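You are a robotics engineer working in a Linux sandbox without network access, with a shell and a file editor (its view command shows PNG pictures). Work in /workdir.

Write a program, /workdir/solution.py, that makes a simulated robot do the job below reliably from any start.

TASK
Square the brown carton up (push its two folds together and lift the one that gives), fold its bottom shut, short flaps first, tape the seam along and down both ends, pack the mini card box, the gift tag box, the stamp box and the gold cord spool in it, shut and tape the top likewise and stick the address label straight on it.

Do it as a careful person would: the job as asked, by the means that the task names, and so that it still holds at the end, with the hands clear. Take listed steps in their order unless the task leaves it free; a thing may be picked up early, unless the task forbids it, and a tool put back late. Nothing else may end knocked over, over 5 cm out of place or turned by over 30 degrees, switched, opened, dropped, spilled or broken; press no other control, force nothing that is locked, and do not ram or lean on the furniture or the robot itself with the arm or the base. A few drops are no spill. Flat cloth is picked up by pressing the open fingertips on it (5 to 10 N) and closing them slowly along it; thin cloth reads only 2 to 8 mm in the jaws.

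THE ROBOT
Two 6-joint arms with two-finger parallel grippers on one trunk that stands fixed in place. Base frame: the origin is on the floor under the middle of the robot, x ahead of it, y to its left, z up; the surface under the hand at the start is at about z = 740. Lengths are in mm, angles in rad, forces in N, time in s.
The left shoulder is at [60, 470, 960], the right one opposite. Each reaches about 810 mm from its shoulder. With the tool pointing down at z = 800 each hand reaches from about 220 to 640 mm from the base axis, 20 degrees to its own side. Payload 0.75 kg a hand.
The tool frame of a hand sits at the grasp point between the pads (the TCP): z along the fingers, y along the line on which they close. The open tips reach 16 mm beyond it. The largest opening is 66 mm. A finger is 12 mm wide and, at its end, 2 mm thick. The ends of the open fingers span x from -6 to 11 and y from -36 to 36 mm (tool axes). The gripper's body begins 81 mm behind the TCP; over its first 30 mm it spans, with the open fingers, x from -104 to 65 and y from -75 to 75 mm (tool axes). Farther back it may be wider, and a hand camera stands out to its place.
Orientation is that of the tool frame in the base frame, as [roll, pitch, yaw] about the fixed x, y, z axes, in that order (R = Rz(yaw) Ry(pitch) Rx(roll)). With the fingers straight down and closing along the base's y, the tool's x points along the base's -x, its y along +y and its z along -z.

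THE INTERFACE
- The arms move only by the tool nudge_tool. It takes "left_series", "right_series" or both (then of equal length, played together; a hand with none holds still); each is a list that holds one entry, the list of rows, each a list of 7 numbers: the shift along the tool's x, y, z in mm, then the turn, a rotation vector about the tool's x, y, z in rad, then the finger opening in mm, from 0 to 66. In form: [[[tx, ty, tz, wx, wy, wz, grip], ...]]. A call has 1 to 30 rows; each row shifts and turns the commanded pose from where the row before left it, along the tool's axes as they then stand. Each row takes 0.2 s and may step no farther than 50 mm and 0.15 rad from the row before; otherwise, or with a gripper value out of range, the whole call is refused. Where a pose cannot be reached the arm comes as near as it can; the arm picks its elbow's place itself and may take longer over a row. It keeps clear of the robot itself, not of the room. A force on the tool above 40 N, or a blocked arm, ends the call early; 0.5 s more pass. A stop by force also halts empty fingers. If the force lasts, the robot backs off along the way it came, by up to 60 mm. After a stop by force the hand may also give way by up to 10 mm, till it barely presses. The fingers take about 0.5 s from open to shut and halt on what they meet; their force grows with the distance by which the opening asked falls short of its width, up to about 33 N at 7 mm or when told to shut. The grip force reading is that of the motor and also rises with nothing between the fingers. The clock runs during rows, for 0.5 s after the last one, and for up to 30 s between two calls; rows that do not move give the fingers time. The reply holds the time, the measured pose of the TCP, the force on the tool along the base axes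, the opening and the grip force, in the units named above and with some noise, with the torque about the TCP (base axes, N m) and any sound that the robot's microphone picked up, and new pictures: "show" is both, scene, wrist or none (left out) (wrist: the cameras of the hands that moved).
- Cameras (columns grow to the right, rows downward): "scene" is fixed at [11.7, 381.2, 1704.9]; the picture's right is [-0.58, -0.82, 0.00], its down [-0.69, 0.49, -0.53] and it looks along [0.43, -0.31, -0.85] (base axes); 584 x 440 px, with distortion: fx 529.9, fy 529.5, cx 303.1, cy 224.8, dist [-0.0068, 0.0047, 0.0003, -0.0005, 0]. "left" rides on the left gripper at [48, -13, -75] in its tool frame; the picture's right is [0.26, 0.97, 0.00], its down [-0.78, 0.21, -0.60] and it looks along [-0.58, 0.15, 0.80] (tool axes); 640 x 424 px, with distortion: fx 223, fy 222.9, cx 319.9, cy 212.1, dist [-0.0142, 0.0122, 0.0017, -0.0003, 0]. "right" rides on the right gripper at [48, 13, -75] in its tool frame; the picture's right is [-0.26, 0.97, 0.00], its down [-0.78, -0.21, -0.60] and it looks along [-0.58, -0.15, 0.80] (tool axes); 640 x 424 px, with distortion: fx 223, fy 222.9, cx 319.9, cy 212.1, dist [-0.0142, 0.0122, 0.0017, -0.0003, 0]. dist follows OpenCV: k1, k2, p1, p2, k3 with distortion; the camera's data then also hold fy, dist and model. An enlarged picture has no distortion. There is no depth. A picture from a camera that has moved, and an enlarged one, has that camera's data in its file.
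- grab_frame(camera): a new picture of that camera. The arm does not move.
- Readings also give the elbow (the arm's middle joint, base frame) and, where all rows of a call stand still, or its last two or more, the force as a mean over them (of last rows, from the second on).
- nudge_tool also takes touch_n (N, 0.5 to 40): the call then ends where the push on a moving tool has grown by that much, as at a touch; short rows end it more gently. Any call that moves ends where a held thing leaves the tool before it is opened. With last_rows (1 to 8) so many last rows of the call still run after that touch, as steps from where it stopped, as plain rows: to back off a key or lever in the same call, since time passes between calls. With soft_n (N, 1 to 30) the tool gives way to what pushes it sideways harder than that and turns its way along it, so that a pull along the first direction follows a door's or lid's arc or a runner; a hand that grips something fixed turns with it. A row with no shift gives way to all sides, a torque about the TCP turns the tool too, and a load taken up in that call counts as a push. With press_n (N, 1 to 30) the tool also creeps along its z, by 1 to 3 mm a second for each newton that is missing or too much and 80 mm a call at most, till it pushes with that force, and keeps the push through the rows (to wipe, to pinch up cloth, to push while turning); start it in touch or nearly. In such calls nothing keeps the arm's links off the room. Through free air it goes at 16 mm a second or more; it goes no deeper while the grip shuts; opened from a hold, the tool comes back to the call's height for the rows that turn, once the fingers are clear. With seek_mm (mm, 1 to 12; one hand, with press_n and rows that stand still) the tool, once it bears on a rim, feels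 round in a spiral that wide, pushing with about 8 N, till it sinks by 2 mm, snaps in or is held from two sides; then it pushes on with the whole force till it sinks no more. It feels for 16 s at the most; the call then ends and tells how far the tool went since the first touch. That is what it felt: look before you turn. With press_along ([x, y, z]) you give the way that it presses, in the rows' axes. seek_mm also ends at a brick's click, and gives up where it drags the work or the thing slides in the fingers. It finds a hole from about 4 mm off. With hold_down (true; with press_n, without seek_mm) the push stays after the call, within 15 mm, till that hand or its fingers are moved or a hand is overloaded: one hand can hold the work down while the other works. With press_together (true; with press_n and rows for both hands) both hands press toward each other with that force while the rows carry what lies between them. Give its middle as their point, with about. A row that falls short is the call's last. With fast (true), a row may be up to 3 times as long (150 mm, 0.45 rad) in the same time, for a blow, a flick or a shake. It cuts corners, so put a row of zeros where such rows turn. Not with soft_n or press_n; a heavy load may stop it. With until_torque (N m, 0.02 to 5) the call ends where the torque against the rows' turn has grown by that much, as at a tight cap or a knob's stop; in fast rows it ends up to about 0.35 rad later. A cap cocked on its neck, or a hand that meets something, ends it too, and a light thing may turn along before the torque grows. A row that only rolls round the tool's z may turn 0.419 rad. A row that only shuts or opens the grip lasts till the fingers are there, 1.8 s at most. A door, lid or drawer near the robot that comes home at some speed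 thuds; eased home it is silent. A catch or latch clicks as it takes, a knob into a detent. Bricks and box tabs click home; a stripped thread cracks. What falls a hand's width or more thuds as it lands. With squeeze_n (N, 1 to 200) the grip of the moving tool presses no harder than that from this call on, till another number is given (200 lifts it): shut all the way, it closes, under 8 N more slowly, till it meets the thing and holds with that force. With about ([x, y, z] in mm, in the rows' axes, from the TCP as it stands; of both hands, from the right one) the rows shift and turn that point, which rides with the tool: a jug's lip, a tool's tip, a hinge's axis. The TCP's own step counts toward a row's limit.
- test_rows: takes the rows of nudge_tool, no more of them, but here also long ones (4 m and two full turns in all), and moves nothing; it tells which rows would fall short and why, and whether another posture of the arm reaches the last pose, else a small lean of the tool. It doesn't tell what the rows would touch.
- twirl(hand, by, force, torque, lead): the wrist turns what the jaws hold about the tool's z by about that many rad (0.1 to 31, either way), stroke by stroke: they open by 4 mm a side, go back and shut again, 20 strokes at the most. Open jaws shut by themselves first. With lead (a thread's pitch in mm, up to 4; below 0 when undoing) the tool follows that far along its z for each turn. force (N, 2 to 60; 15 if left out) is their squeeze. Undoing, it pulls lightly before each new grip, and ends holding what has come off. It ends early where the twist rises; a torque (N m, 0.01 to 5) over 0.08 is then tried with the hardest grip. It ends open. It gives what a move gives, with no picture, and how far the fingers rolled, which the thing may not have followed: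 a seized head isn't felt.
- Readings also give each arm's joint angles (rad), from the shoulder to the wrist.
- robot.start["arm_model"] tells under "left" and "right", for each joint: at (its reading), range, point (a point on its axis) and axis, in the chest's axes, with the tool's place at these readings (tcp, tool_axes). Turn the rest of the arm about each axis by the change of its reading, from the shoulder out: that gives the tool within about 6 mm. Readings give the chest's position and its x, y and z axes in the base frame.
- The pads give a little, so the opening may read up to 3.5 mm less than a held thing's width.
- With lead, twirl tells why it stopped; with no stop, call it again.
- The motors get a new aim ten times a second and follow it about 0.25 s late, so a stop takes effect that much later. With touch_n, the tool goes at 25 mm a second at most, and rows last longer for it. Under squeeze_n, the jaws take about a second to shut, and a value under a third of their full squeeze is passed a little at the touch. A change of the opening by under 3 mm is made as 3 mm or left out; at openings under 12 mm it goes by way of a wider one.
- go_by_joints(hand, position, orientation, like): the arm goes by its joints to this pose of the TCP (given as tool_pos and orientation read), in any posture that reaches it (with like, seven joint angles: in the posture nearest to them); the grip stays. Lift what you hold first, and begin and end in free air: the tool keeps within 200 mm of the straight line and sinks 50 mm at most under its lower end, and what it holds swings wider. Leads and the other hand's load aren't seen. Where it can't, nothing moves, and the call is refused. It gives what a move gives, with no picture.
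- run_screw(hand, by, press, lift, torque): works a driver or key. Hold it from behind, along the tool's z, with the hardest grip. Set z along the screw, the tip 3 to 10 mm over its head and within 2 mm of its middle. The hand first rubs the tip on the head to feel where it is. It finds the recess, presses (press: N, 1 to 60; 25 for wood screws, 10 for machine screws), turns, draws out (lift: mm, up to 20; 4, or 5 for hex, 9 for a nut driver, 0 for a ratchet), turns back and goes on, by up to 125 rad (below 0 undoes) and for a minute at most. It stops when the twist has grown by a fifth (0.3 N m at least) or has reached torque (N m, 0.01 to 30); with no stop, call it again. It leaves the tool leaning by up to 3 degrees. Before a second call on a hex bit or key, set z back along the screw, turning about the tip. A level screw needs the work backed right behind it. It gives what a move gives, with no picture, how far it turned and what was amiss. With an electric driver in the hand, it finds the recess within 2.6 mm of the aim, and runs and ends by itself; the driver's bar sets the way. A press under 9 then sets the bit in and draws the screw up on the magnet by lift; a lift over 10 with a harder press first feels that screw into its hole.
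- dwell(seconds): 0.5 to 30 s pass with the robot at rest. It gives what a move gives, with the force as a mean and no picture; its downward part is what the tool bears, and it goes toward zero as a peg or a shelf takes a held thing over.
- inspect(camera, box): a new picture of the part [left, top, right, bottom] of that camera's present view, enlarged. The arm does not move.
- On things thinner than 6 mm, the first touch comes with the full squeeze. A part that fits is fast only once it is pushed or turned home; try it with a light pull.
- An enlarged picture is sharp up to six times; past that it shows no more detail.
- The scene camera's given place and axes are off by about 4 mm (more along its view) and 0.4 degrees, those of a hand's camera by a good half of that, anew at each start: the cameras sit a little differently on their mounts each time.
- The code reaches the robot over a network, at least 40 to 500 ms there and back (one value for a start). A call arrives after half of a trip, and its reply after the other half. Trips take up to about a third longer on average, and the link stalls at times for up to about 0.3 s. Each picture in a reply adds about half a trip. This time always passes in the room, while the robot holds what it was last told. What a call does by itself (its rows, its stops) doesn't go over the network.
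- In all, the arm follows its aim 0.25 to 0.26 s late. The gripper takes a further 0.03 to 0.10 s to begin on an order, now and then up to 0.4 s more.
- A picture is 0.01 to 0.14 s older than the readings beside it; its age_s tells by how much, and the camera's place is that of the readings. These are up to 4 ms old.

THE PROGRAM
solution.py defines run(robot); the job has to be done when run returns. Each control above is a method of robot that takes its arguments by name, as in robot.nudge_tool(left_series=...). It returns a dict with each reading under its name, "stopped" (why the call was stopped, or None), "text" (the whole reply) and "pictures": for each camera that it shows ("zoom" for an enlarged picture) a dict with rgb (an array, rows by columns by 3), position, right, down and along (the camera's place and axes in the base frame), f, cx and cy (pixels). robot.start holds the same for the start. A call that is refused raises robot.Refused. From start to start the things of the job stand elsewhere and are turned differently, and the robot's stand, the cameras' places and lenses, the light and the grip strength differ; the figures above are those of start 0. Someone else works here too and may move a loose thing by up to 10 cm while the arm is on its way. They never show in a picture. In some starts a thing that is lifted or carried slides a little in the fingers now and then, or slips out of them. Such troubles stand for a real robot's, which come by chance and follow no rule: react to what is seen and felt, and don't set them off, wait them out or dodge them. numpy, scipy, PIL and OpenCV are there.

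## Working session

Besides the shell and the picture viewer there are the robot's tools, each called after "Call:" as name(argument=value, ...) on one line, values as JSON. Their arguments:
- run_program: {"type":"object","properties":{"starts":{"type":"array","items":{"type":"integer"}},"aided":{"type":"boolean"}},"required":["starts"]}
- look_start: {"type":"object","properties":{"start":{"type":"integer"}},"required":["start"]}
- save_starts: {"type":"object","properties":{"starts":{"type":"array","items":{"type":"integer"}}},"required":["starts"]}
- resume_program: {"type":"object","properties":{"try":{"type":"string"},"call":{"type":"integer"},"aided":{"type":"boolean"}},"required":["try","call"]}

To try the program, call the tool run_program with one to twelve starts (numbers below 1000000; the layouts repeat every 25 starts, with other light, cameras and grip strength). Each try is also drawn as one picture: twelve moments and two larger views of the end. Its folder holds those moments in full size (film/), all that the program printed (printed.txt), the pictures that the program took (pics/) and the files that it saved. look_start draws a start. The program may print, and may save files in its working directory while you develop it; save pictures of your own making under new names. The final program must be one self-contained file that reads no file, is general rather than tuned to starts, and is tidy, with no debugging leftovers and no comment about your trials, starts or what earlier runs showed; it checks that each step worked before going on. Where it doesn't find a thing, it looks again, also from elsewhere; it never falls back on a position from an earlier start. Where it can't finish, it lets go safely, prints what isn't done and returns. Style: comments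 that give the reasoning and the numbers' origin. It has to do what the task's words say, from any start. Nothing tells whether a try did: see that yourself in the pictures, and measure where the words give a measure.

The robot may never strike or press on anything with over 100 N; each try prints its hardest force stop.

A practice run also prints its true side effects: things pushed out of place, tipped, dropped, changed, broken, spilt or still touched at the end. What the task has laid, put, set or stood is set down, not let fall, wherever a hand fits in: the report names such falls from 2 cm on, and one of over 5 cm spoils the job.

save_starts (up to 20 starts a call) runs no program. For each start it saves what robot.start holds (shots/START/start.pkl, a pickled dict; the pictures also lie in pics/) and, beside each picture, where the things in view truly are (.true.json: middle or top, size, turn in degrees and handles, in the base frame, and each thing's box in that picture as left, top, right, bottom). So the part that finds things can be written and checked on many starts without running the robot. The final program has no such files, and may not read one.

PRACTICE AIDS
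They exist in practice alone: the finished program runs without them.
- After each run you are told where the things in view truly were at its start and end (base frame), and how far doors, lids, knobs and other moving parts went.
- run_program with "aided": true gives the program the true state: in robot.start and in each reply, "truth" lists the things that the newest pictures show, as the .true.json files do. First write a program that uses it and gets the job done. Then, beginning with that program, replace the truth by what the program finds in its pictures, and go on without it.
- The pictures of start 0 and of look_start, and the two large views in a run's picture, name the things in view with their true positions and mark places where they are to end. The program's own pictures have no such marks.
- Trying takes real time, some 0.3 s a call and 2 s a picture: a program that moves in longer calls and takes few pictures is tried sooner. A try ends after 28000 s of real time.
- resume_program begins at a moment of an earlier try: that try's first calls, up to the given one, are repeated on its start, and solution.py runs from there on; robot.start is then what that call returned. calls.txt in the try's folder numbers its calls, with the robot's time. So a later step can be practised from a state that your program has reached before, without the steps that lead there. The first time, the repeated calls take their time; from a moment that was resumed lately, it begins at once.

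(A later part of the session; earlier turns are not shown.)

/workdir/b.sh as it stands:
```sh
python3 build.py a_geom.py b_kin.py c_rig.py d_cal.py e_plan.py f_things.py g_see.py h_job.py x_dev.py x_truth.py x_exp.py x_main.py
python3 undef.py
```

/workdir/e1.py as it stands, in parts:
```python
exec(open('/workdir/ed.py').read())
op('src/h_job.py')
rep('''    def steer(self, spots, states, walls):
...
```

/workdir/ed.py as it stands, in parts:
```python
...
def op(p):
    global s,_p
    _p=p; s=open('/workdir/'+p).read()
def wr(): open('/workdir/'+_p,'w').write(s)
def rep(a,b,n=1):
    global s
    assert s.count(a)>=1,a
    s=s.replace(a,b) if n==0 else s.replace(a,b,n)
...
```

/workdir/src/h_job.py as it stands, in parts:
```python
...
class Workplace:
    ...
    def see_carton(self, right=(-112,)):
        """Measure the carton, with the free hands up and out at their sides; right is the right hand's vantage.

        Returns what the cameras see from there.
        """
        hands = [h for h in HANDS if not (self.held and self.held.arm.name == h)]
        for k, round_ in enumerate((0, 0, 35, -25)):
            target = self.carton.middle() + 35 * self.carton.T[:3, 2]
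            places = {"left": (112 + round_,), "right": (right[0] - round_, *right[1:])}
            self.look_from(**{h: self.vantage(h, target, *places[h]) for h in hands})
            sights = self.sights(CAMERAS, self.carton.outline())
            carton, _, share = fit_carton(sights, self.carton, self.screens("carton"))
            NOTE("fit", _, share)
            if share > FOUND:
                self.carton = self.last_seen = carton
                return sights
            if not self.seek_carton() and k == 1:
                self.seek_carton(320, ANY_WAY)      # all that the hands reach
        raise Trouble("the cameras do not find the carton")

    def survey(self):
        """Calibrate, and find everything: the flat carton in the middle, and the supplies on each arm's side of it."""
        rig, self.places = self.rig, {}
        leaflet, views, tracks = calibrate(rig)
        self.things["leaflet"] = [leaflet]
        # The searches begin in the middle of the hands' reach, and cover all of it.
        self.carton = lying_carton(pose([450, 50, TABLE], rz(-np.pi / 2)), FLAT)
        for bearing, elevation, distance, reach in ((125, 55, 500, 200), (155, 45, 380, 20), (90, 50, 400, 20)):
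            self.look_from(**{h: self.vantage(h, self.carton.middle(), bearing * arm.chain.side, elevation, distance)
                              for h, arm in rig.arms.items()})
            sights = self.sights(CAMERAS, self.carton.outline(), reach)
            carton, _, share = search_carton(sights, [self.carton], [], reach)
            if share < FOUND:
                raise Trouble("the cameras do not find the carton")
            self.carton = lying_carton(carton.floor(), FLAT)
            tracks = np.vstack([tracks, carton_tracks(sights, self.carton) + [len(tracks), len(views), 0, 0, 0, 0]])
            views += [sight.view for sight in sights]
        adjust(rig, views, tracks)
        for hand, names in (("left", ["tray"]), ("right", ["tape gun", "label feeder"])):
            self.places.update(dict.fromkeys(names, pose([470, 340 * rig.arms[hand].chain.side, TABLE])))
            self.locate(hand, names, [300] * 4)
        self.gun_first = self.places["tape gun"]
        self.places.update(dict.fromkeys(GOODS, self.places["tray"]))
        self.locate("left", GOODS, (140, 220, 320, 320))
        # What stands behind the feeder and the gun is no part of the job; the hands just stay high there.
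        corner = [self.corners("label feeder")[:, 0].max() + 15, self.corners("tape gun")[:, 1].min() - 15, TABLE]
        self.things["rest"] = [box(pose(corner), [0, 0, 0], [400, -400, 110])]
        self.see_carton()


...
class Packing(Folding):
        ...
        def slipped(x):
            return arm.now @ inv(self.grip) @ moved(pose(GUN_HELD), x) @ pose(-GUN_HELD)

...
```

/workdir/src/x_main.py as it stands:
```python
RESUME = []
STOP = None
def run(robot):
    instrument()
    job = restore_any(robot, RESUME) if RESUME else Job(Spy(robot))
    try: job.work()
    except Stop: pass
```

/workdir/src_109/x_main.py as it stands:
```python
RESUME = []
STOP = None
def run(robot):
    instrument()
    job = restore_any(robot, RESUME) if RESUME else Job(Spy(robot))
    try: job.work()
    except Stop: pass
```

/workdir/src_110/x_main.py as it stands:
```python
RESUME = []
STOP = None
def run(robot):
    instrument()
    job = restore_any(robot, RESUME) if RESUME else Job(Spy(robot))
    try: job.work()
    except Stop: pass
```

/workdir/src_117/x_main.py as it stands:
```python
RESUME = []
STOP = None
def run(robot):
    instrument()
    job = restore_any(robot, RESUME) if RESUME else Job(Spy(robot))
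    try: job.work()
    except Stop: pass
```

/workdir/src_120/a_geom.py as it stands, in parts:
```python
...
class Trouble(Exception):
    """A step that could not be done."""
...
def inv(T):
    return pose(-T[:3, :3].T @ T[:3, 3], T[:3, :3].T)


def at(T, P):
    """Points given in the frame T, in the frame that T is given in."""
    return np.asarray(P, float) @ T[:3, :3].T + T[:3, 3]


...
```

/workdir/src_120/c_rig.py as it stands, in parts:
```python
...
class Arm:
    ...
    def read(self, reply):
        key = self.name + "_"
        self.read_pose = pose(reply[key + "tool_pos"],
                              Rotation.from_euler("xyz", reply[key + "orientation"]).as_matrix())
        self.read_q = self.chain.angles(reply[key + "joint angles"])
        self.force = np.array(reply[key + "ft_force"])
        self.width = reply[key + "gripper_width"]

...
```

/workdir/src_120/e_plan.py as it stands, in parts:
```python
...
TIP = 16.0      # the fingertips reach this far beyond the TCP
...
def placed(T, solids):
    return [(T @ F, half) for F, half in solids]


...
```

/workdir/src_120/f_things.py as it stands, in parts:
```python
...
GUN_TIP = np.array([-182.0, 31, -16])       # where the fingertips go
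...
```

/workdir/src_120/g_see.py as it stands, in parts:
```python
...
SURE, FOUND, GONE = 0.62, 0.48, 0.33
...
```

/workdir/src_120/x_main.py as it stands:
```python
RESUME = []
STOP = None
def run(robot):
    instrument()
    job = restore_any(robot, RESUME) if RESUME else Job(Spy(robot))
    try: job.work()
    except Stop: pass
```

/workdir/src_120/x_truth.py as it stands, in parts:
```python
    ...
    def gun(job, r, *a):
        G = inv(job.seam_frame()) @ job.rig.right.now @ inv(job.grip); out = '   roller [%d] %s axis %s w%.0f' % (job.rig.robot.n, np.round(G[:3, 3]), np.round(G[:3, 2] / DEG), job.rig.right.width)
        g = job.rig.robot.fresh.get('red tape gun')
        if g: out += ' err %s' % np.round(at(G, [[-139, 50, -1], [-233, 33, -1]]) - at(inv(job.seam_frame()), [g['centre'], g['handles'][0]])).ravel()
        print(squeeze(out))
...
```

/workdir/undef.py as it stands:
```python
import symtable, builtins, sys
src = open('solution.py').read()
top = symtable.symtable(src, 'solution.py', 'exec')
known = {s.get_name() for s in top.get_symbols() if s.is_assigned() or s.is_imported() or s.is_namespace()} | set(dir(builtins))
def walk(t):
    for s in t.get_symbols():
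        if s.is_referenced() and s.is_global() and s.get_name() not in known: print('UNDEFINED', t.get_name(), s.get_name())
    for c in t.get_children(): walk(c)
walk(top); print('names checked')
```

```bash
cd /workdir && cat > /tmp/e.py <<'EOF'
exec(open('/workdir/ed.py').read())
op('src/h_job.py')
rep('''        if share < FOUND:
            raise Trouble("the tape gun has slipped in the hand")
        self.grip, carton = inv(slipped(x)) @ arm.now, self.carton
        screens = placed(slipped(x), gun.bulk) + self.screens("carton")
''', '''        if share > FOUND:
            self.grip = inv(slipped(x)) @ arm.now
        # Taping shifts the gun along the fingers by 4 mm at most. Farther out, a push could prise it from their tips.
        if share <= FOUND or at(self.grip, TIP * Z)[2] > GUN_TIP[2] + 10:
            raise Trouble("the tape gun has slipped in the hand")
        carton, screens = self.carton, placed(arm.now @ inv(self.grip), gun.bulk) + self.screens("carton")
''')
wr()
EOF
python3 /tmp/e.py; ls runs/122_start234 | grep pkl | tr '\n' ' '; cat src/x_dev.py | sed -n 1,81p
```

```text
ck_000.pkl ck_061.pkl ck_100.pkl ck_115.pkl ck_147.pkl ck_169.pkl ck_191.pkl ck_231.pkl ck_324.pkl ck_349.pkl ck_374.pkl ck_399.pkl ck_424.pkl see_034.pkl see_039.pkl see_044.pkl see_048.pkl see_052.pkl see_056.pkl see_061.pkl see_065.pkl see_074.pkl see_079.pkl see_094.pkl see_100.pkl see_105.pkl see_115.pkl see_119.pkl see_130.pkl see_134.pkl see_147.pkl see_151.pkl see_169.pkl see_173.pkl see_191.pkl see_195.pkl see_206.pkl see_210.pkl see_222.pkl see_231.pkl see_235.pkl see_239.pkl see_249.pkl see_253.pkl see_267.pkl see_271.pkl see_280.pkl see_292.pkl see_304.pkl see_317.pkl see_324.pkl see_328.pkl see_332.pkl see_336.pkl see_340.pkl see_344.pkl see_349.pkl see_353.pkl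 see_357.pkl see_361.pkl see_365.pkl see_369.pkl see_374.pkl see_378.pkl see_382.pkl see_386.pkl see_390.pkl see_394.pkl see_399.pkl see_403.pkl see_407.pkl see_411.pkl see_415.pkl see_419.pkl see_424.pkl see_428.pkl see_433.pkl 
import re, pickle, os, sys, json, traceback, time as _time
np.set_printoptions(linewidth=200, suppress=True, precision=2)
_dbg = []
def DEBUG(d): _dbg.append(d)
class Spy:
    """Counts calls and keeps the newest truth."""
    def __init__(self, robot, n=0):
        self._r, self.n, self.start, self.Refused, self.truth, self.log = robot, n, robot.start, robot.Refused, {}, []
        self.since = {}; self._take(robot.start)
    def _take(self, r):
        self.last = r
        if 'time_s' in r: self.t = r['time_s']
        if r.get('pictures'):
            self.fresh = {t['name']: t for t in r.get('truth') or []}
            self.truth.update(self.fresh); self.since.update(self.fresh)
        else: self.since = {}
    def __getattr__(self, name):
        f = getattr(self._r, name)
        def g(**kw):
            r = f(**kw); self.n += 1; self._take(r)
            extra = [l for l in r['text'].split('\n') if not re.fullmatch(r'stops so far: \d+, the hardest at \d+ N', l) and not l.startswith(('left_', 'right_', 'time_s', 'chest', 'left joints', 'right joints'))]
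            if name == 'nudge_tool' and extra: print('   [call %d] %s' % (self.n, ' | '.join(extra)[:300]))
            return r
        return g
def dump(obj):
    if isinstance(obj, (Rig, Arm, Chain, View)) or type(obj).__name__ in ('Job', 'Carton', 'Gun'):
        return ('#obj', type(obj).__name__, {k: dump(v) for k, v in obj.__dict__.items() if k not in ('robot', 'left', 'right') and not callable(v)})
    if type(obj).__name__ == 'Held': return ('#held', obj.arm.name) + tuple(obj[1:])
    if isinstance(obj, dict): return {k: dump(v) for k, v in obj.items()}
    if isinstance(obj, (list, tuple)): return type(obj)(dump(v) for v in obj)
    return obj
def undump(d):
    if isinstance(d, tuple) and len(d) == 3 and isinstance(d[0], str) and d[0] == '#obj':
        o = object.__new__(globals()[d[1]]); o.__dict__.update(undump(d[2]))
        if d[1] == 'Job' and getattr(o, 'held', None): o.held = Held(o.rig.arms[o.held[1]], *o.held[2:])
        if d[1] == 'Carton': o.__dict__.setdefault('taped', (False, bool(o.folds[1, 1] > 1)))
        if d[1] == 'Job': o.__dict__.setdefault('strips', [0, 0]); o.__dict__.setdefault('gun_home', None); o.__dict__.setdefault('fresh_tape', False); o.__dict__.setdefault('gun_tries', 0); o.__dict__.setdefault('gun_first', o.gun_home if o.gun_home is not None else o.places.get('tape gun'))
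        if d[1] == 'Rig': o.left, o.right = o.arms['left'], o.arms['right']
        return o
    if isinstance(d, dict): return {k: undump(v) for k, v in d.items()}
    if isinstance(d, (list, tuple)): return type(d)(undump(v) for v in d)
    return d

def checkpoint(job, name):
    """Save the state so that a later run can resume here."""
    n = job.rig.robot.n
    pickle.dump(dump(dict(job=job, n=n, truth=job.rig.robot.truth)), open('ck_%s.pkl' % name, 'wb'))
    print('== checkpoint %s at call %d, t=%.1f' % (name, n, job.rig.robot.t))
def restore_any(robot, options):
    def miss(o):
        run, name = o; d = undump(pickle.load(open('/workdir/runs/%s/%s.pkl' % (run, ('ck_%03d' if os.path.exists('/workdir/runs/%s/ck_%03d.pkl' % (run, name)) else 'see_%03d') % name), 'rb')))
        return sum(np.abs(a.read_q - a.chain.angles(robot.start[h + '_joint angles'])).sum() for h, a in d['job'].rig.arms.items())
    return restore(robot, *min(options, key=miss))
def restore(robot, run, name):
    d = undump(pickle.load(open('/workdir/runs/%s/%s.pkl' % (run, ('ck_%03d' if os.path.exists('/workdir/runs/%s/ck_%03d.pkl' % (run, name)) else 'see_%03d') % name), 'rb'))); d.setdefault('n', name)
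    job = d['job']; job.rig.robot = Spy(robot, d['n']); job.rig.robot.truth = d['truth'] | job.rig.robot.truth
    for h, a in job.rig.arms.items():
        was = a.read_q; a.read(robot.start)
        if np.abs(was - a.read_q).max() > 0.01: print('!! resume mismatch', h, was, a.read_q)
    return job
def keep(name, obj): pickle.dump(dump(obj), open(name + '.pkl', 'wb'))
def tell(rig, label='', look=True):
    """Print the carton's true state."""
    if look: rig.look('scene')
    T = rig.robot.fresh; s = label + ' [%d]' % rig.robot.n
    if 'brown carton' in T: c = T['brown carton']; s += ' C %s yaw %s tilt %s' % (c['centre'], c['yaw'], c['tilt'])
    if 'brown carton inside' in T: s += ' in %s' % T['brown carton inside']['top']
    for n, t in sorted(T.items()):
        if 'now' in t and abs(t['now']) > 0.5 and n not in ('brown carton back wall',): s += ' %s=%d' % (''.join(w[0] if w not in ('back',) else 'K' for w in n.split()[2:]), t['now'])
    for h, a in rig.arms.items(): s += ' |%s d%s F%s w%.0f' % (h[0], np.round(a.now[:3, 3] - a.aim[:3, 3]), np.round(a.force), a.width)
    print(s)
def gun_truth(rig):
    t = rig.robot.fresh.get('red tape gun'); return t and {k: t[k] for k in ('centre', 'yaw', 'tilt', 'handles') if k in t}

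import builtins
def print(*a, **k):
    if os.path.basename(sys.argv[0]).startswith('robot_link') or 'robot_link' in str(sys.modules.get('__main__')):
        with open('log.txt', 'a') as f: builtins.print(*a, **k, file=f)
        if not str(a[0] if a else '').startswith(('Trouble', 'Not done', 'The ')): return
    builtins.print(*a, **k)
```

```bash
cd /workdir && grep -n "STOP" src/x_*.py | cut -c1-200; grep "== .* seal" runs/114_start289/log.txt runs/120_start313/log.txt | head; sed -i "s/^RESUME = .*/RESUME = [('122_start234', 231)]/; s/^STOP = .*/STOP = 'roll'/" src/x_main.py; sh b.sh
```

```text
src/x_main.py:2:STOP = None
src/x_truth.py:92:        if STOP and (r[0].__name__, job.carton and job.carton.taped[1]) == STOP: raise Stop
runs/114_start289/log.txt:== 230 seal 
runs/120_start313/log.txt:== 231 seal 
runs/120_start313/log.txt:== 576 seal 
names checked
```

```bash
cd /workdir && sed -i "s/^RESUME = .*/RESUME = [('122_start234', 231), ('114_start289', 230), ('120_start313', 231)]/; s/^STOP = .*/STOP = ('roll', True)/" src/x_main.py; sh b.sh
```

```text
names checked
```

Call:
resume_program(try="122_start234", call=231, aided=true)

```text
start 234: the program ran to its end; ended at 751 s after 154 calls; force stops 0; side effects: none; picture: runs/123_start234/film.png
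truly, at the start (base frame, mm): brown carton middle [444.0, 69.0, 742.0], turned -78.0 degrees; mini card box middle [534.0, 369.0, 761.0], turned -85.0 degrees; brown carton inside top [400.0, 60.0, 823.0], turned -78.0 degrees; gift tag box middle [445.0, 358.0, 758.0], turned -90.0 degrees; stamp box middle [354.0, 401.0, 759.0], turned -83.0 degrees; gold cord spool middle [360.0, 306.0, 761.0], turned 93.0 degrees; address label middle [401.0, -443.0, 815.0], turned -98.0 degrees; label feeder middle [427.0, -446.0, 777.0], turned -98.0 degrees; goods tray middle [445.0, 363.0, 745.0], turned -87.0 degrees; red t-shirt middle [638.0, -618.0, 779.0], its own corners (two of the hem, then the upper outer ends) [[624.0, -585.0, 746.0], [610.0, -608.0, 746.0], [655.0, -693.0, 745.0], [571.0, -519.0, 745.0]], the middle of its top edge [669.0, -566.0, 745.0], 20% lying open; shirt basket middle [633.0, -618.0, 765.0], turned -90.0 degrees; brown carton left wall middle [438.0, 99.0, 748.0], turned to 2.0 degrees (shut 90.0, open 0.0); brown carton left bottom flap middle [352.0, 81.0, 748.0], turned to 0.0 degrees (shut 90.0, open 0.0); brown carton left top flap middle [523.0, 117.0, 748.0], turned to 0.0 degrees (shut 90.0, open 0.0); brown carton front bottom flap middle [354.0, 51.0, 742.0], turned to 0.0 degrees (shut 90.0, open 0.0); brown carton front top flap middle [533.0, 88.0, 742.0], turned to 0.0 degrees (shut 90.0, open 0.0)
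truly, at the end (base frame, mm): brown carton middle [360.0, -81.0, 871.0], turned -35.0 degrees; mini card box middle [534.0, 369.0, 761.0], turned -85.0 degrees; brown carton inside top [406.0, -14.0, 916.0], turned -35.0 degrees; gift tag box middle [445.0, 358.0, 758.0], turned -90.0 degrees; stamp box middle [354.0, 401.0, 759.0], turned -83.0 degrees; gold cord spool middle [360.0, 306.0, 761.0], turned 93.0 degrees; address label middle [401.0, -443.0, 815.0], turned -98.0 degrees; brown carton right bottom flap middle [468.0, -56.0, 917.0], turned to 91.7 degrees (shut 90.0, open 0.0); brown carton right wall middle [501.0, -80.0, 871.0], turned to 87.6 degrees (shut 90.0, open 0.0); brown carton front bottom flap middle [383.0, -48.0, 922.0], turned to 90.2 degrees (shut 90.0, open 0.0); brown carton back bottom flap middle [435.0, 16.0, 922.0], turned to 90.3 degrees (shut 90.0, open 0.0); brown carton right top flap middle [501.0, -80.0, 784.0], turned to -0.0 degrees (shut 90.0, open 0.0); brown carton left bottom flap middle [350.0, 24.0, 918.0], turned to 90.4 degrees (shut 90.0, open 0.0); red tape gun middle [489.0, -269.0, 769.0], turned -7.0 degrees; brown carton back wall middle [459.0, 49.0, 871.0], turned to 92.4 degrees (shut 90.0, open 0.0); brown carton front top flap middle [360.0, -80.0, 780.0], turned to 1.5 degrees (shut 90.0, open 0.0)
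truly, parts that move: brown carton left wall turns from 90 (shut) to 0 (open) degrees: 2 at the start, 2 to 135 on the way, 87.6 at the end; brown carton left bottom flap turns from 90 (shut) to 0 (open) degrees: 0 at the start, 0 to 151.3 on the way, 90.4 at the end; brown carton left top flap turns from 90 (shut) to 0 (open) degrees: 0 at the start, 0 to 0 on the way, -0 at the end; brown carton front bottom flap turns from 90 (shut) to 0 (open) degrees: 0 at the start, -48.8 to 90.3 on the way, 90.2 at the end; brown carton front top flap turns from 90 (shut) to 0 (open) degrees: 0 at the start, -1.2 to 2.8 on the way, 1.5 at the end; brown carton back bottom flap turns from 90 (shut) to 0 (open) degrees: 0 at the start, -41.8 to 90.4 on the way, 90.3 at the end; brown carton back wall turns from 90 (shut) to 0 (open) degrees: 178 at the start, 45 to 178 on the way, 92.4 at the end; brown carton back top flap turns from 90 (shut) to 0 (open) degrees: 0 at the start, -1.6 to 1.7 on the way, -0.5 at the end
Trouble: the tape gun has slipped in the hand.
```

```bash
cd /workdir && grep -v "strip\|pick look" runs/123_start234/log.txt | cut -c1-130 | head -75
```

```text
== 231 seal 
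located [235] tape [617 -323] -6 e[5 1 1]
   unmoved carton 0.86 [ 0.  0. -0.] 0.23
   shut [-41.65  -2.68   1.93] 0.80
carton [249] K[423 -19 872] hd -36 up[0 0 57] skew 88 F0[90,90,90,90] err 5
   pick handle the tape gun right 3.11 (z[ 0.  0. -1.] y[-0. -1.  0.],11,45,-15)
       #0 short -19 ball[-5 14 7] at[ 433 -286 761] strain 0.4[ 23 31 106 -165 -39 17]
   unmoved tape gun 0.85 [ 1. -1. -0.] 0.16
   pick handle the tape gun right 3.03 (z[ 0.  0. -1.] y[-0. -1.  0.],11,45,-15)
       #0 short -18 ball[-5 14 7] at[ 433 -287 761] strain 0.4[ 23 31 106 -165 -38 17]
   grasp tape gun [-1.  1. -2.] [0. 0. 3.]
   grasp tape gun [ 0. -0. -0.] [-5. -3.  3.]
   held gun 0.85 [ -1.9  -0.9 -21.5  -0.5 -10.1  -0.7]
Trouble: the tape gun has slipped in the hand.
   ['seal', 'tape', 'measure', 'see_held_gun']
   seek 0.85
carton [272] K[411 -11 873] hd -36 up[0 0 57] skew 88 F0[92,54,89,54] err 4
   pick handle the tape gun right 2.50 (z[-0.18  0.01 -0.98] y[ 0.01 -1.   -0.01],4,45,-15)
   fit 570.85 0.84
carton [284] K[412 -11 872] hd -36 up[0 0 57] skew 88 F0[92,54,89,54] err 4
== 284 seal 
located [288] tape [619 -324] -6 e[4 1 1]
   unmoved carton 0.84 [ 0. -0. -1.] 0.19
   shut [-42.78  -1.3    1.3 ] 0.82
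carton [302] K[412 -12 871] hd -36 up[0 0 57] skew 87 F0[90,90,90,90] err 5
   pick handle the tape gun right 3.12 (z[ 0.  0. -1.] y[-0. -1.  0.],11,45,-15)
       #0 short -19 ball[-5 14 7] at[ 435 -288 761] strain 0.5[ 22 31 106 -165 -39 17]
   unmoved tape gun 0.85 [ 1. -1. -0.] 0.15
   pick handle the tape gun right 3.03 (z[ 0.  0. -1.] y[-0. -1.  0.],10,45,-15)
       #0 short -18 ball[-5 14 7] at[ 436 -289 761] strain 0.6[ 23 32 105 -166 -39 18]
   grasp tape gun [ 0.  0. -2.] [ 1. -0.  4.]
   grasp tape gun [ 2. -1. -2.] [-5. -2.  3.]
   held gun 0.83 [-1.2 -0.7 -0.4 -0.6  4.1 -0.4]
 roller [322] [148 14 34] axis [0 -57 -5] w22 err [2 2 -3 1 3 -2]
   held gun 0.78 [ 0.6 -0.4 -0.1 -0.3 -0.5 -0.2]
 roller [326] [143 3 -12] axis [1 -57 0] w22 err [1 3 -2 1 3 -1]
   lay (125.30,-42) [103.  -0. -33.]
   [call 332] heard: rip
   lay (125.30,-42) [ 84.  -1. -18.]
   [call 333] heard: rip
   lay (125.30,-5) [80.  0. 18.]
   held gun 0.82 [ 8.6 -0.2  0.4  0.7  2.   1.3]
 roller [337] [106 6 13] axis [-1 -57 -2] w22 err [1 3 -3 1 3 -2]
   lay (96,11.80) [98. -0. 11.]
   [call 341] heard: rip
   lay (88,11.80) [97. -0. 10.]
   [call 342] heard: rip, rip
   lay (20,11.80) [26. -0. 10.]
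   held gun 0.81 [-1.2  0.4 -1.2 -0.2 -0.  -1.3]
 roller [347] [17 -2 22] axis [1 -57 0] w22 err [1 4 -2 2 4 -2]
   pick hold the carton left 0.24 z[-0.29 -0.68 -0.67] y[-0.09  0.72 -0.69]
   lay (26,11.80) [27.  0. 12.]
   [call 353] heard: rip, rip
   lay (-40,11.80) [-37.  -0.  12.]
   [call 354] heard: rip, rip
   lay (-110,11.80) [-112.   -3.    7.]
   held gun 0.82 [ 1.2  1.6  0.7  0.2 -1.1  0.1]
 roller [358] [-139 -3 -2] axis [-1 -57 0] w22 err [5 2 -1 4 2 0]
   [call 362] heard: rip
   lay (-125.30,-18.82) [-111.   -0.   -4.]
   lay (-125.30,-18.82) [-95.   0.  20.]
   lay (-125.30,-36.82) [-95.   1.   5.]
   [call 365] heard: rip
   [call 367] heard: snap
   lift off 174.45 (21.04,0.30) (15.23,0.28) (18.42,0.30)
   pick handle the tape gun right 3.43 (z[ 0.08  0.   -1.  ] y[ 0. -1.  0.],12,45,-15)
       #0 short -14 ball[-16 71 -78] at[ 403 -360 831] strain 0.4[ 23 29 111 -164 -31 17]
== 378 check_tape 
   fit 430.62 0.80
carton [385] K[411 -15 872] hd -35 up[0 0 57] skew 88 F0[90,90,90,90] err 4
     tape left 10 10 10 10 10 10 10 10 11 10 10 10 10 9 7 10 10 10 - - -
     tape right - - - - - 7 7 7 7 8 8 8 8 8 9 - - - 3 4 5
     tape scene 10 9 9 9 9 9 9 9 9 9 9 9 9 9 8 10 10 10 - - -
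   tape TTTTTTTTTTTTTTTTTTTTT
   tails  far 0.22 62 near 0.78 54
```

Call:
resume_program(try="114_start289", call=230, aided=true)

```text
start 289: the program ran to its end; ended at 697 s after 146 calls; force stops 0; side effects: none; picture: runs/124_start289/film.png
truly, at the start (base frame, mm): brown carton middle [469.0, -40.0, 742.0], turned -74.0 degrees; mini card box middle [567.0, 236.0, 761.0], turned -94.0 degrees; brown carton inside top [426.0, -53.0, 823.0], turned -74.0 degrees; gift tag box middle [477.0, 240.0, 758.0], turned -99.0 degrees; stamp box middle [394.0, 296.0, 759.0], turned -92.0 degrees; gold cord spool middle [384.0, 202.0, 761.0], turned 84.0 degrees; address label middle [371.0, -535.0, 815.0], turned -91.0 degrees; brown carton left bottom flap middle [376.0, -36.0, 748.0], turned to 0.0 degrees (shut 90.0, open 0.0); brown carton left wall middle [460.0, -12.0, 748.0], turned to 2.0 degrees (shut 90.0, open 0.0); goods tray middle [477.0, 245.0, 745.0], turned -96.0 degrees; brown carton front bottom flap middle [381.0, -66.0, 742.0], turned to 0.0 degrees (shut 90.0, open 0.0); brown carton left top flap middle [544.0, 13.0, 748.0], turned to 0.0 degrees (shut 90.0, open 0.0); brown carton back bottom flap middle [426.0, -220.0, 751.0], turned to 0.0 degrees (shut 90.0, open 0.0); brown carton front top flap middle [556.0, -15.0, 742.0], turned to 0.0 degrees (shut 90.0, open 0.0); brown carton right bottom flap middle [438.0, -247.0, 745.0], turned to -0.0 degrees (shut 90.0, open 0.0); brown carton back wall middle [514.0, -194.0, 751.0], turned to 178.0 degrees (shut 90.0, open 0.0)
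truly, at the end (base frame, mm): brown carton middle [362.0, -85.0, 871.0], turned -34.0 degrees; mini card box middle [567.0, 236.0, 761.0], turned -94.0 degrees; brown carton inside top [407.0, -17.0, 916.0], turned -34.0 degrees; gift tag box middle [477.0, 240.0, 758.0], turned -99.0 degrees; stamp box middle [394.0, 296.0, 759.0], turned -92.0 degrees; address label middle [371.0, -535.0, 815.0], turned -91.0 degrees; brown carton right bottom flap middle [470.0, -58.0, 917.0], turned to 92.1 degrees (shut 90.0, open 0.0); brown carton right wall middle [503.0, -81.0, 871.0], turned to 87.6 degrees (shut 90.0, open 0.0); brown carton front bottom flap middle [385.0, -52.0, 922.0], turned to 90.3 degrees (shut 90.0, open 0.0); brown carton back bottom flap middle [436.0, 13.0, 922.0], turned to 90.3 degrees (shut 90.0, open 0.0); brown carton right top flap middle [503.0, -82.0, 784.0], turned to -0.0 degrees (shut 90.0, open 0.0); brown carton left bottom flap middle [350.0, 19.0, 918.0], turned to 90.5 degrees (shut 90.0, open 0.0); brown carton back wall middle [458.0, 47.0, 871.0], turned to 92.4 degrees (shut 90.0, open 0.0); brown carton front top flap middle [362.0, -85.0, 780.0], turned to 1.1 degrees (shut 90.0, open 0.0); brown carton left wall middle [317.0, 43.0, 871.0], turned to 87.6 degrees (shut 90.0, open 0.0); red tape gun middle [491.0, -385.0, 769.0], turned -5.0 degrees
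truly, parts that move: brown carton left bottom flap turns from 90 (shut) to 0 (open) degrees: 0 at the start, 0 to 151.9 on the way, 90.5 at the end; brown carton left wall turns from 90 (shut) to 0 (open) degrees: 2 at the start, 2 to 135 on the way, 87.6 at the end; brown carton front bottom flap turns from 90 (shut) to 0 (open) degrees: 0 at the start, -48.5 to 90.3 on the way, 90.3 at the end; brown carton left top flap turns from 90 (shut) to 0 (open) degrees: 0 at the start, 0 to 0 on the way, 0 at the end; brown carton back bottom flap turns from 90 (shut) to 0 (open) degrees: 0 at the start, -39.4 to 90.4 on the way, 90.3 at the end; brown carton front top flap turns from 90 (shut) to 0 (open) degrees: 0 at the start, -2 to 3.9 on the way, 1.1 at the end; brown carton right bottom flap turns from 90 (shut) to 0 (open) degrees: -0 at the start, -0.1 to 154.7 on the way, 92.1 at the end; brown carton back wall turns from 90 (shut) to 0 (open) degrees: 178 at the start, 45 to 178 on the way, 92.4 at the end
Trouble: a move did not run through.
```

```bash
cd /workdir && grep -v "strip\|pick look\|#0" runs/124_start289/log.txt | cut -c1-170 | head -32
```

```text
== 230 seal 
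located [234] tape [620 -445] -5 e[0 -2 1]
   unmoved carton 0.80 [ 0.  1. -1.] 0.30
   shut [-41.5   -1.51   1.97] 0.86
carton [246] K[414 -20 872] hd -36 up[0 0 57] skew 87 F0[90,90,90,90] err 5
   pick handle the tape gun right 2.87 (z[ 0.  0. -1.] y[-0. -1.  0.],8,45,-15)
   unmoved tape gun 0.85 [ 1.  0. -1.] 0.18
   pick handle the tape gun right 2.93 (z[ 0.  0. -1.] y[-0. -1.  0.],7,45,-15)
   grasp tape gun [ 0. -1.  0.] [ 2. -0.  4.]
   grasp tape gun [-0.  1. -0.] [ 0. -1.  3.]
   [call 258] stopped in row 12 (right hand): the held thing left the tool; the commanded pose is now the measured one
A move ended early: stopped in row 12 (right hand): the held thing left the tool; the commanded pose is now the measured one.
Trouble: a move did not run through.
   ['seal', 'take_gun', 'move', 'ran']
   seek 0.78
carton [265] K[411 -18 872] hd -36 up[0 -1 57] skew 88 F0[90,54,90,53] err 5
   fit 529.62 0.82
carton [272] K[411 -17 873] hd -36 up[0 0 57] skew 88 F0[91,54,88,54] err 6
== 272 seal 
located [276] tape [610 -459] -26 e[0 -2 1]
   unmoved carton 0.82 [ 0.  1. -1.] 0.30
   shut [-41.7   -2.24   2.51] 0.83
carton [290] K[410 -18 872] hd -36 up[0 1 57] skew 87 F0[90,90,90,90] err 5
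   pick handle the tape gun right 3.09 (z[-0.09  0.   -1.  ] y[ 0. -1.  0.],5,45,-15)
       #2 short 4 ball[ 56 13 -81] at[ 506 -468 871] strain 0.0[ -9 29 112 -98 -61 -11]
   unmoved tape gun 0.89 [ 0. -1. -0.] 0.10
   pick handle the tape gun right 3.09 (z[ 0.  0. -1.] y[-0. -1.  0.],11,45,-15)
   grasp tape gun [2. 1. 0.] [ 2. -0.  4.]
   grasp tape gun [-0. -1. -1.] [-7. -2.  3.]
   held gun 0.84 [-0.  -1.6 -0.9 -1.3  3.1 -0.6]
 roller [311] [146 10 34] axis [1 -57 -4] w22 err [2 -1 -4 3 -1 -4]
   held gun 0.77 [ 1.  -0.1  0.3 -0.1 -0.1 -0.2]
```

```bash
cd /workdir && sed -n "$(grep -n 'def right_spool' src/h_job.py | cut -d: -f1),$(grep -n '^class Job' src/h_job.py | cut -d: -f1)p" src/h_job.py | tail -n +22
```

```text
        self.move(left=lifted, speed=100)
        self.put_back()

    def plan_pack(self, name, carton):
        """Cost, the good's place in the carton, the jaws' opening, and a function that gives the tool poses."""
        arm, (size, (along, aside, height)) = self.rig.left, GOODS[name]
        near = np.sign(carton.T[:3, 0] @ (arm.chain.shoulder - carton.T[:3, 3]))
        slot = carton.T @ pose([near * along, aside, BOARD - WALL_HALF[0] + height], rz(np.pi * (near * along < 0)))
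        outward = np.sign(near * along * aside)

        def carrying(choice):
            spin, offset, lean, tilt = choice
            grip = tip_pose([offset, 0, size[2] - 15], axes(ry(-lean * DEG) @ -Z, x=X))
            take = self.places[name] @ pose(R=rz(spin * DEG)) @ grip
            # The hand's rail is nearly as wide as the carton, so the hand leans till the rail is in the middle.
            put = slot @ turn_about([0, -outward * size[1] / 2, 0], outward * tilt * DEG * X) @ grip
            return [take, take @ pose(-60 * Z)] + [shifted(put, up * Z) for up in (190 - height, 120, 80, 40, 0)]

        spins, offsets = (range(0, 360, 30), [0]) if size[0] == size[1] else ((0, 180), (-14, 0, 14))
        options = [(abs(offset) / 25 + lean / 60 + abs(tilt - 14) / 10, (spin, offset, lean, tilt))
                   for spin in spins for offset in offsets for lean in (0, 8, 16, 24) for tilt in (10, 14, 18, 22)]
        width = min(OPEN, size[1] + 14)
        cost, choice = choose(arm, options, carrying, self.scene(carton, without=[name, "tray"]), width, steady=False)
        NOTE("pick pack the", name, "left", cost, choice, np.round(carton.T[:2, 3]))
        return cost, slot, width, choice and (lambda: carrying(choice))

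    def make_packing_room(self, name):
        """Stand the carton where the left hand has room both to take this good and to reach into the carton."""
        T = self.carton.T
        R = rz(wrap(np.pi - 2 * heading(T[:3, 0])) / 2) @ T[:3, :3]

        def standing(place):
            return [self.carton.but(T=pose([*place, T[2, 3]], R))]

        # Farther from the goods, it has to come nearer to the robot to stay within that reach.
        spots = [self.spots(wanted, standing)[0] for wanted in np.linspace(PACKING_PLACE, (345, -20), 5)]
        costs = [k / 3 + cost + self.plan_pack(name, *standing(place))[0] for k, (cost, place) in enumerate(spots)]
        self.swing(spots[np.argmin(costs)][1], -90, 0.5)

    def pack(self, name):
        """Set one of the goods down in its corner of the carton."""
        rig, arm = self.rig, self.rig.left
        try:
            self.locate("left", [name])
        except Trouble:
            if name != "gold cord spool":
                raise
            return self.right_spool()
        cost, slot, width, carrying = self.plan_pack(name, self.carton)
        if cost > 5:    # it is about 2 where nothing is in the way
            self.make_packing_room(name)
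            _, slot, width, carrying = self.plan_pack(name, self.carton)
        if carrying is None:
            raise Trouble("the left hand has no room to pack the " + name)
        self.travel(rest=2, left=carrying()[1])
        self.places[name] = self.unmoved(name, self.sights(["left"], self.corners(name), 15))
        carton, (take, _, above, *_, put) = self.carton, carrying()
        way = [shifted(take, up * Z) for up in (0, 25, 70)]
        self.grasp(arm, name, take, inv(self.places[name]) @ take, way, 10)     # gently: the boxes are of thin card
        self.move(left=way[-1], speed=100)
        self.carry(good_balls(GOODS[name][0]))
        self.travel(left=above)
        rig.settle("left")
        self.confirm()
        self.move(left=shifted(put, 25 * Z), speed=110, rest=1)
        rig.settle("left", tries=1)
        self.feel()
        self.move(left=put, speed=50, rest=1)
        rig.fingers(left=width)
        held, self.held, arm.carried = self.held, None, None
        self.goods.remove(name)
        self.move(left=[shifted(put, 30 * Z), above], speed=120, rest=2)
        if find(self.sights(HANDS, carton.outline()), THINGS[name], slot, carton.boxes(), 40) is None:
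            # It was felt in the hand deep in the carton, so it has either come up again or slid off its place.
            rig.fingers(left=0, squeeze=10, rows=6)
            if arm.width > EMPTY:
                self.held, self.goods = held, [name] + self.goods
                raise Trouble("the %s clings to the hand" % name)
            print("The %s was let go inside the carton, but is not seen in its corner." % name)

    # -- Label --------------------------------------------------------------

    def take_label(self):
        """Pinch the label by the end that sticks out of the feeder, and peel it off upward."""
        self.locate("right", ["label feeder"])
        rig, right, S, label = self.rig, self.rig.right, self.seam_frame(), self.places["label feeder"]
        way = [label @ pose(d) for d in ([0, 0, 0], [12, 0, 50], [15, 0, 140])]

        def taking(pitch, slant, side):
            # Where the feeder stands near the robot, the fingers come at a wide slant, over the label's side edge.
            before = [-25, -slant / 4, 0] if abs(slant) < 50 else [-2, -54 * np.sign(slant), 0]
            return [pinching(F, pitch, slant, side) for F in [label @ pose(before)] + way]

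        options = [((pitch / 35) ** 2 + lay / 30 + abs(slant - 45) / 40, (pitch, lay, sense * slant, side))
                   for pitch in (15, 22, 30, 38, 46) for lay in (30, 38, 46) for slant in (15, 30, 45, 52, 60, 66, 72)
                   for sense in (1, -1) for side in (1, -1)]
        choice = self.pick("right", options, lambda c: taking(c[0], *c[2:]) + laying(S, *c[1:]), self.scene(),
                           "take the label", 12.0, steady=False)
        pitch, self.label_plan = choice[0], choice[1:]
        right.grip = 12 + 2 * PINCH[0] * np.sin(pitch * DEG)
        before, take, *lifted = taking(pitch, *choice[2:])
        self.travel(right=shifted(before, 45 * Z))
        self.move(right=before, speed=60, rest=1)
        rig.settle("right")
        seen = self.unmoved("label feeder", self.sights(("right", "scene"), self.corners("label feeder"), 25))
        # Each of the two looks errs by some 4 mm, so the hand goes by their mean.
        self.move(right=shifted(take, (seen[:3, 3] - label[:3, 3]) / 2), speed=30, rest=1)
        rig.fingers(right=0, squeeze=15, rows=6)
        self.grip = pinching(HERE, 0, *choice[2:])
        self.held = Held(right, "label", [T @ inv(self.grip) for T in [take] + lifted], 12)
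        # The robot may take the jerk of peeling for a slip and stop; label_error looks whether the label is still held.
        if not rig.move(right=lifted, speed=50, rest=1):
            self.move(right=lifted[-1], speed=50, rest=1)
        self.carry(np.array([[x, y, -x / 4, 12, 8] for x in (60, 105) for y in (-30, 30)]))

    def dab(self, arm, poses):
        """Wiping would drag the carton along, so the fingertips press spot after spot."""
        path = []
        for T in poses:
            path += [shifted(T, 7 * Z), arm.pressing(T, -6 * Z), arm.pressing(T, -8 * Z), shifted(T, 7 * Z)]
        self.move(speed=70, **{arm.name: path})

    def label_error(self):
        """The shift and turn along the table that make up for how the label is seen to hang in the hand."""
        right = self.rig.right
        F, droop = right.aim @ inv(self.grip) @ pose(PINCH), DROOP * np.cos(self.label_plan[0] * DEG)

        def hanging(x):
            return hanging_label(F @ moved(HERE, x), droop + x[6] * DEG)

        edges, wanted = hanging(np.zeros(7))
        corners, spread = box_corners(edges), np.array([6, 6, 2, 2, 2, 5, 6])
        # Edge on, it cannot be measured, so the left hand looks first from where it sees most of its face or its back.
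        places, fits = [(120, 50, 330), (115, 12, 270), (95, 12, 330)], []
        for place in sorted(places, key=lambda place: -abs(skyward(*place[:2]) @ wanted[:3, 2])):
            self.look_from(left=self.vantage("left", corners.mean(0), *place))
            sights = self.sights(("left", "scene"), corners, 25)
            fits += [fit(sights, lambda x: hanging(x)[0], wider * spread, [], 10.0) for wider in (1, 2, 3)]
            x, _, share = max(fits, key=lambda found: found[2])
            NOTE("held label", share, np.round(x, 1), unit(self.rig.camera("left")[:3, 3] - F[:3, 3]) @ wanted[:3, 2])
            if share > 0.85:        # hanging free, it shows nearly all of its edge
                break
        if share < SURE:
            self.forget_held()
            raise Trouble("the label is not in the hand")
        end = hanging(x)[1]
        return pose(wanted[:3, 3], rz(heading(wanted[:3, 1]) - heading(end[:3, 1]))) @ pose(-end[:3, 3])

    def lay_label(self):
        """Lay the label on, free end first; the left hand presses that end down while the right one lets go."""
        rig, left, right, S = self.rig, self.rig.left, self.rig.right, self.seam_frame()
        L, poses = label_place(S, self.label_plan[1]), laying(S, *self.label_plan)
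        self.travel(right=shifted(poses[0], 20 * Z))
        self.move(right=poses[0], speed=50, rest=2)
        rig.settle("right")
        error = self.label_error()
        self.confirm()
        over, *down = [error @ T for T in poses]
        self.move(right=[over] + down, speed=25, rest=1)
        spots = [(104, 0), (104, 24), (104, -24), (80, 0)]
        self.label_laid = True
        self.forget_held()
        R = self.pick("left", stances(-Z, 40), lambda R: dabbing(L, R, spots),
                      self.scene(without=["carton"], other=("right", None)), "press the label")
        *first, hold = dabbing(L, R, spots)
        left.grip = 0
        self.travel(left=shifted(first[0], 40 * Z))
        self.dab(left, first)
        self.move(left=[shifted(hold, 7 * Z), left.pressing(hold, -7 * Z)], speed=70, rest=1)
        rig.fingers(right=8)
        self.move(right=[shifted(down[-1], L[:3, :3] @ d) for d in ([-25, 0, 2], [-45, 0, 15])], speed=30, rest=1)
        self.move(right=right.aim @ pose(-40 * Z), left=shifted(hold, 60 * Z))

    def see_label(self):
        """The label's frame on the carton."""
        sights, S = self.see_carton(), self.seam_frame()
        L = find(sights, THINGS["label"], label_place(S, 1), [], 80)
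        if L is None:
            raise Trouble("the label is not on the carton")
        NOTE("label at", at(inv(S) @ L, LABEL[0] / 2 * X), wrap(2 * heading((inv(S) @ L)[:3, 0])) / 2 / DEG)
        return pose([*L[:2, 3], S[2, 3]], rz(heading(L[:3, 0])))

    def press_label(self):
        """Press the label on in four rows of spots, two at a time."""
        L, spots = self.see_label(), [(x, 0) for x in np.linspace(107, 7, 8)]
        options = [((lean / 30) ** 2, axes(-Z, y=side * L[:3, 1]) @ ry(lean * DEG))
                   for lean in range(-40, 41, 10) for side in (1, -1)]
        scene = self.scene(without=["carton"])
        plans = [(*choose(arm, options, lambda R: dabbing(L, R, spots[::7]), scene, 56.0), arm)
                 for arm in self.rig.arms.values()]
        _, R, arm = min(plans, key=lambda plan: plan[0])
        if R is None:
            raise Trouble("the hands have no room to press the label on")
        arm.grip = 18
        self.travel(**{arm.name: shifted(dabbing(L, R, spots)[0], 30 * Z)})
        self.dab(arm, dabbing(L, R, spots))
        self.rig.fingers(**{arm.name: 56})
        self.dab(arm, dabbing(L, R, spots[::-1]))
        self.move(**{arm.name: shifted(arm.aim, 40 * Z)})
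        askew = wrap(2 * (heading(self.see_label()[:3, 0]) - heading(self.carton.T[:3, 0]))) / 2
        print("The carton is packed, taped and labelled; the label is %.1f degrees off the seam." % abs(askew / DEG))
        self.done = True


class Job(Packing):
```

```bash
cd /workdir && cp src/main_std.txt src/x_main.py && python3 final.py && python3 undef.py && awk 'length > 120' solution.py | wc -l && grep -n "NOTE\|WHY\|DEBUG\|truth\|pickle\|open(" solution.py; wc -l solution.py; rm -rf src_125; cp -r src src_125; cp solution.py src_125/solution_125.py; sed -n 1,45p solution.py; tail -12 solution.py
```

```text
2903 lines; longest 120 over 120: 0
names checked
0
2903 solution.py
"""Erect a carton, tape its bottom, pack four goods in it, shut and tape its top, and label it.

The arms are soft and their readings are off by degrees, so they are first calibrated against the cameras. From then
on a model of the carton, fitted to the edges in the pictures, tells after each step what it needs next:

    square up - stand up - flare the long flaps - crease the short, then the long flaps - tape -
    roll over - stand up - flare - pack - crease - tape - label

Every grip and push is chosen from many candidates, as the one that keeps the arms clear of their stops, of each other
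and of the things around.

Lengths are in mm, forces in N, speeds in mm/s, and angles in rad unless they are said to be in degrees. The things'
sizes are measured in enlarged pictures, and forces by how far the joints yield. Clearances allow for the 3 to 5 mm by
which a calibrated hand still misses. Fixed places on the table are never where a thing is taken to be: they are the
middle of a search, or where the arms have the most room to work on the carton.
"""
import copy
from collections import Counter, namedtuple
from itertools import product

import cv2
import numpy as np
from scipy.optimize import least_squares
from scipy.spatial.distance import cdist
from scipy.spatial.transform import Rotation

# ---------------------------------------------------------------------------
# Geometry. A pose is a 4 x 4 matrix, in the base frame unless said otherwise.
# ---------------------------------------------------------------------------
X, Y, Z = np.eye(3)
HERE = np.eye(4)
DEG = np.pi / 180
HANDS = ("left", "right")
CAMERAS = HANDS + ("scene",)


class Trouble(Exception):
    """A step that could not be done."""


def opposite(hand):
    return HANDS[hand == "left"]


def unit(v):
            stage = step, self.last_seen and self.last_seen.taped
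            tries[stage] += 1
            recoveries = (self.attempt(self.recover, "label") for _ in range(3))
            if tries[stage] > TRIES or not (self.attempt(*step) or any(recoveries)):
                self.attempt(self.recover)
                break
        if self.undone():
            print("Not done: %s." % ", ".join(self.undone()))


def run(robot):
    Job(robot).work()
```

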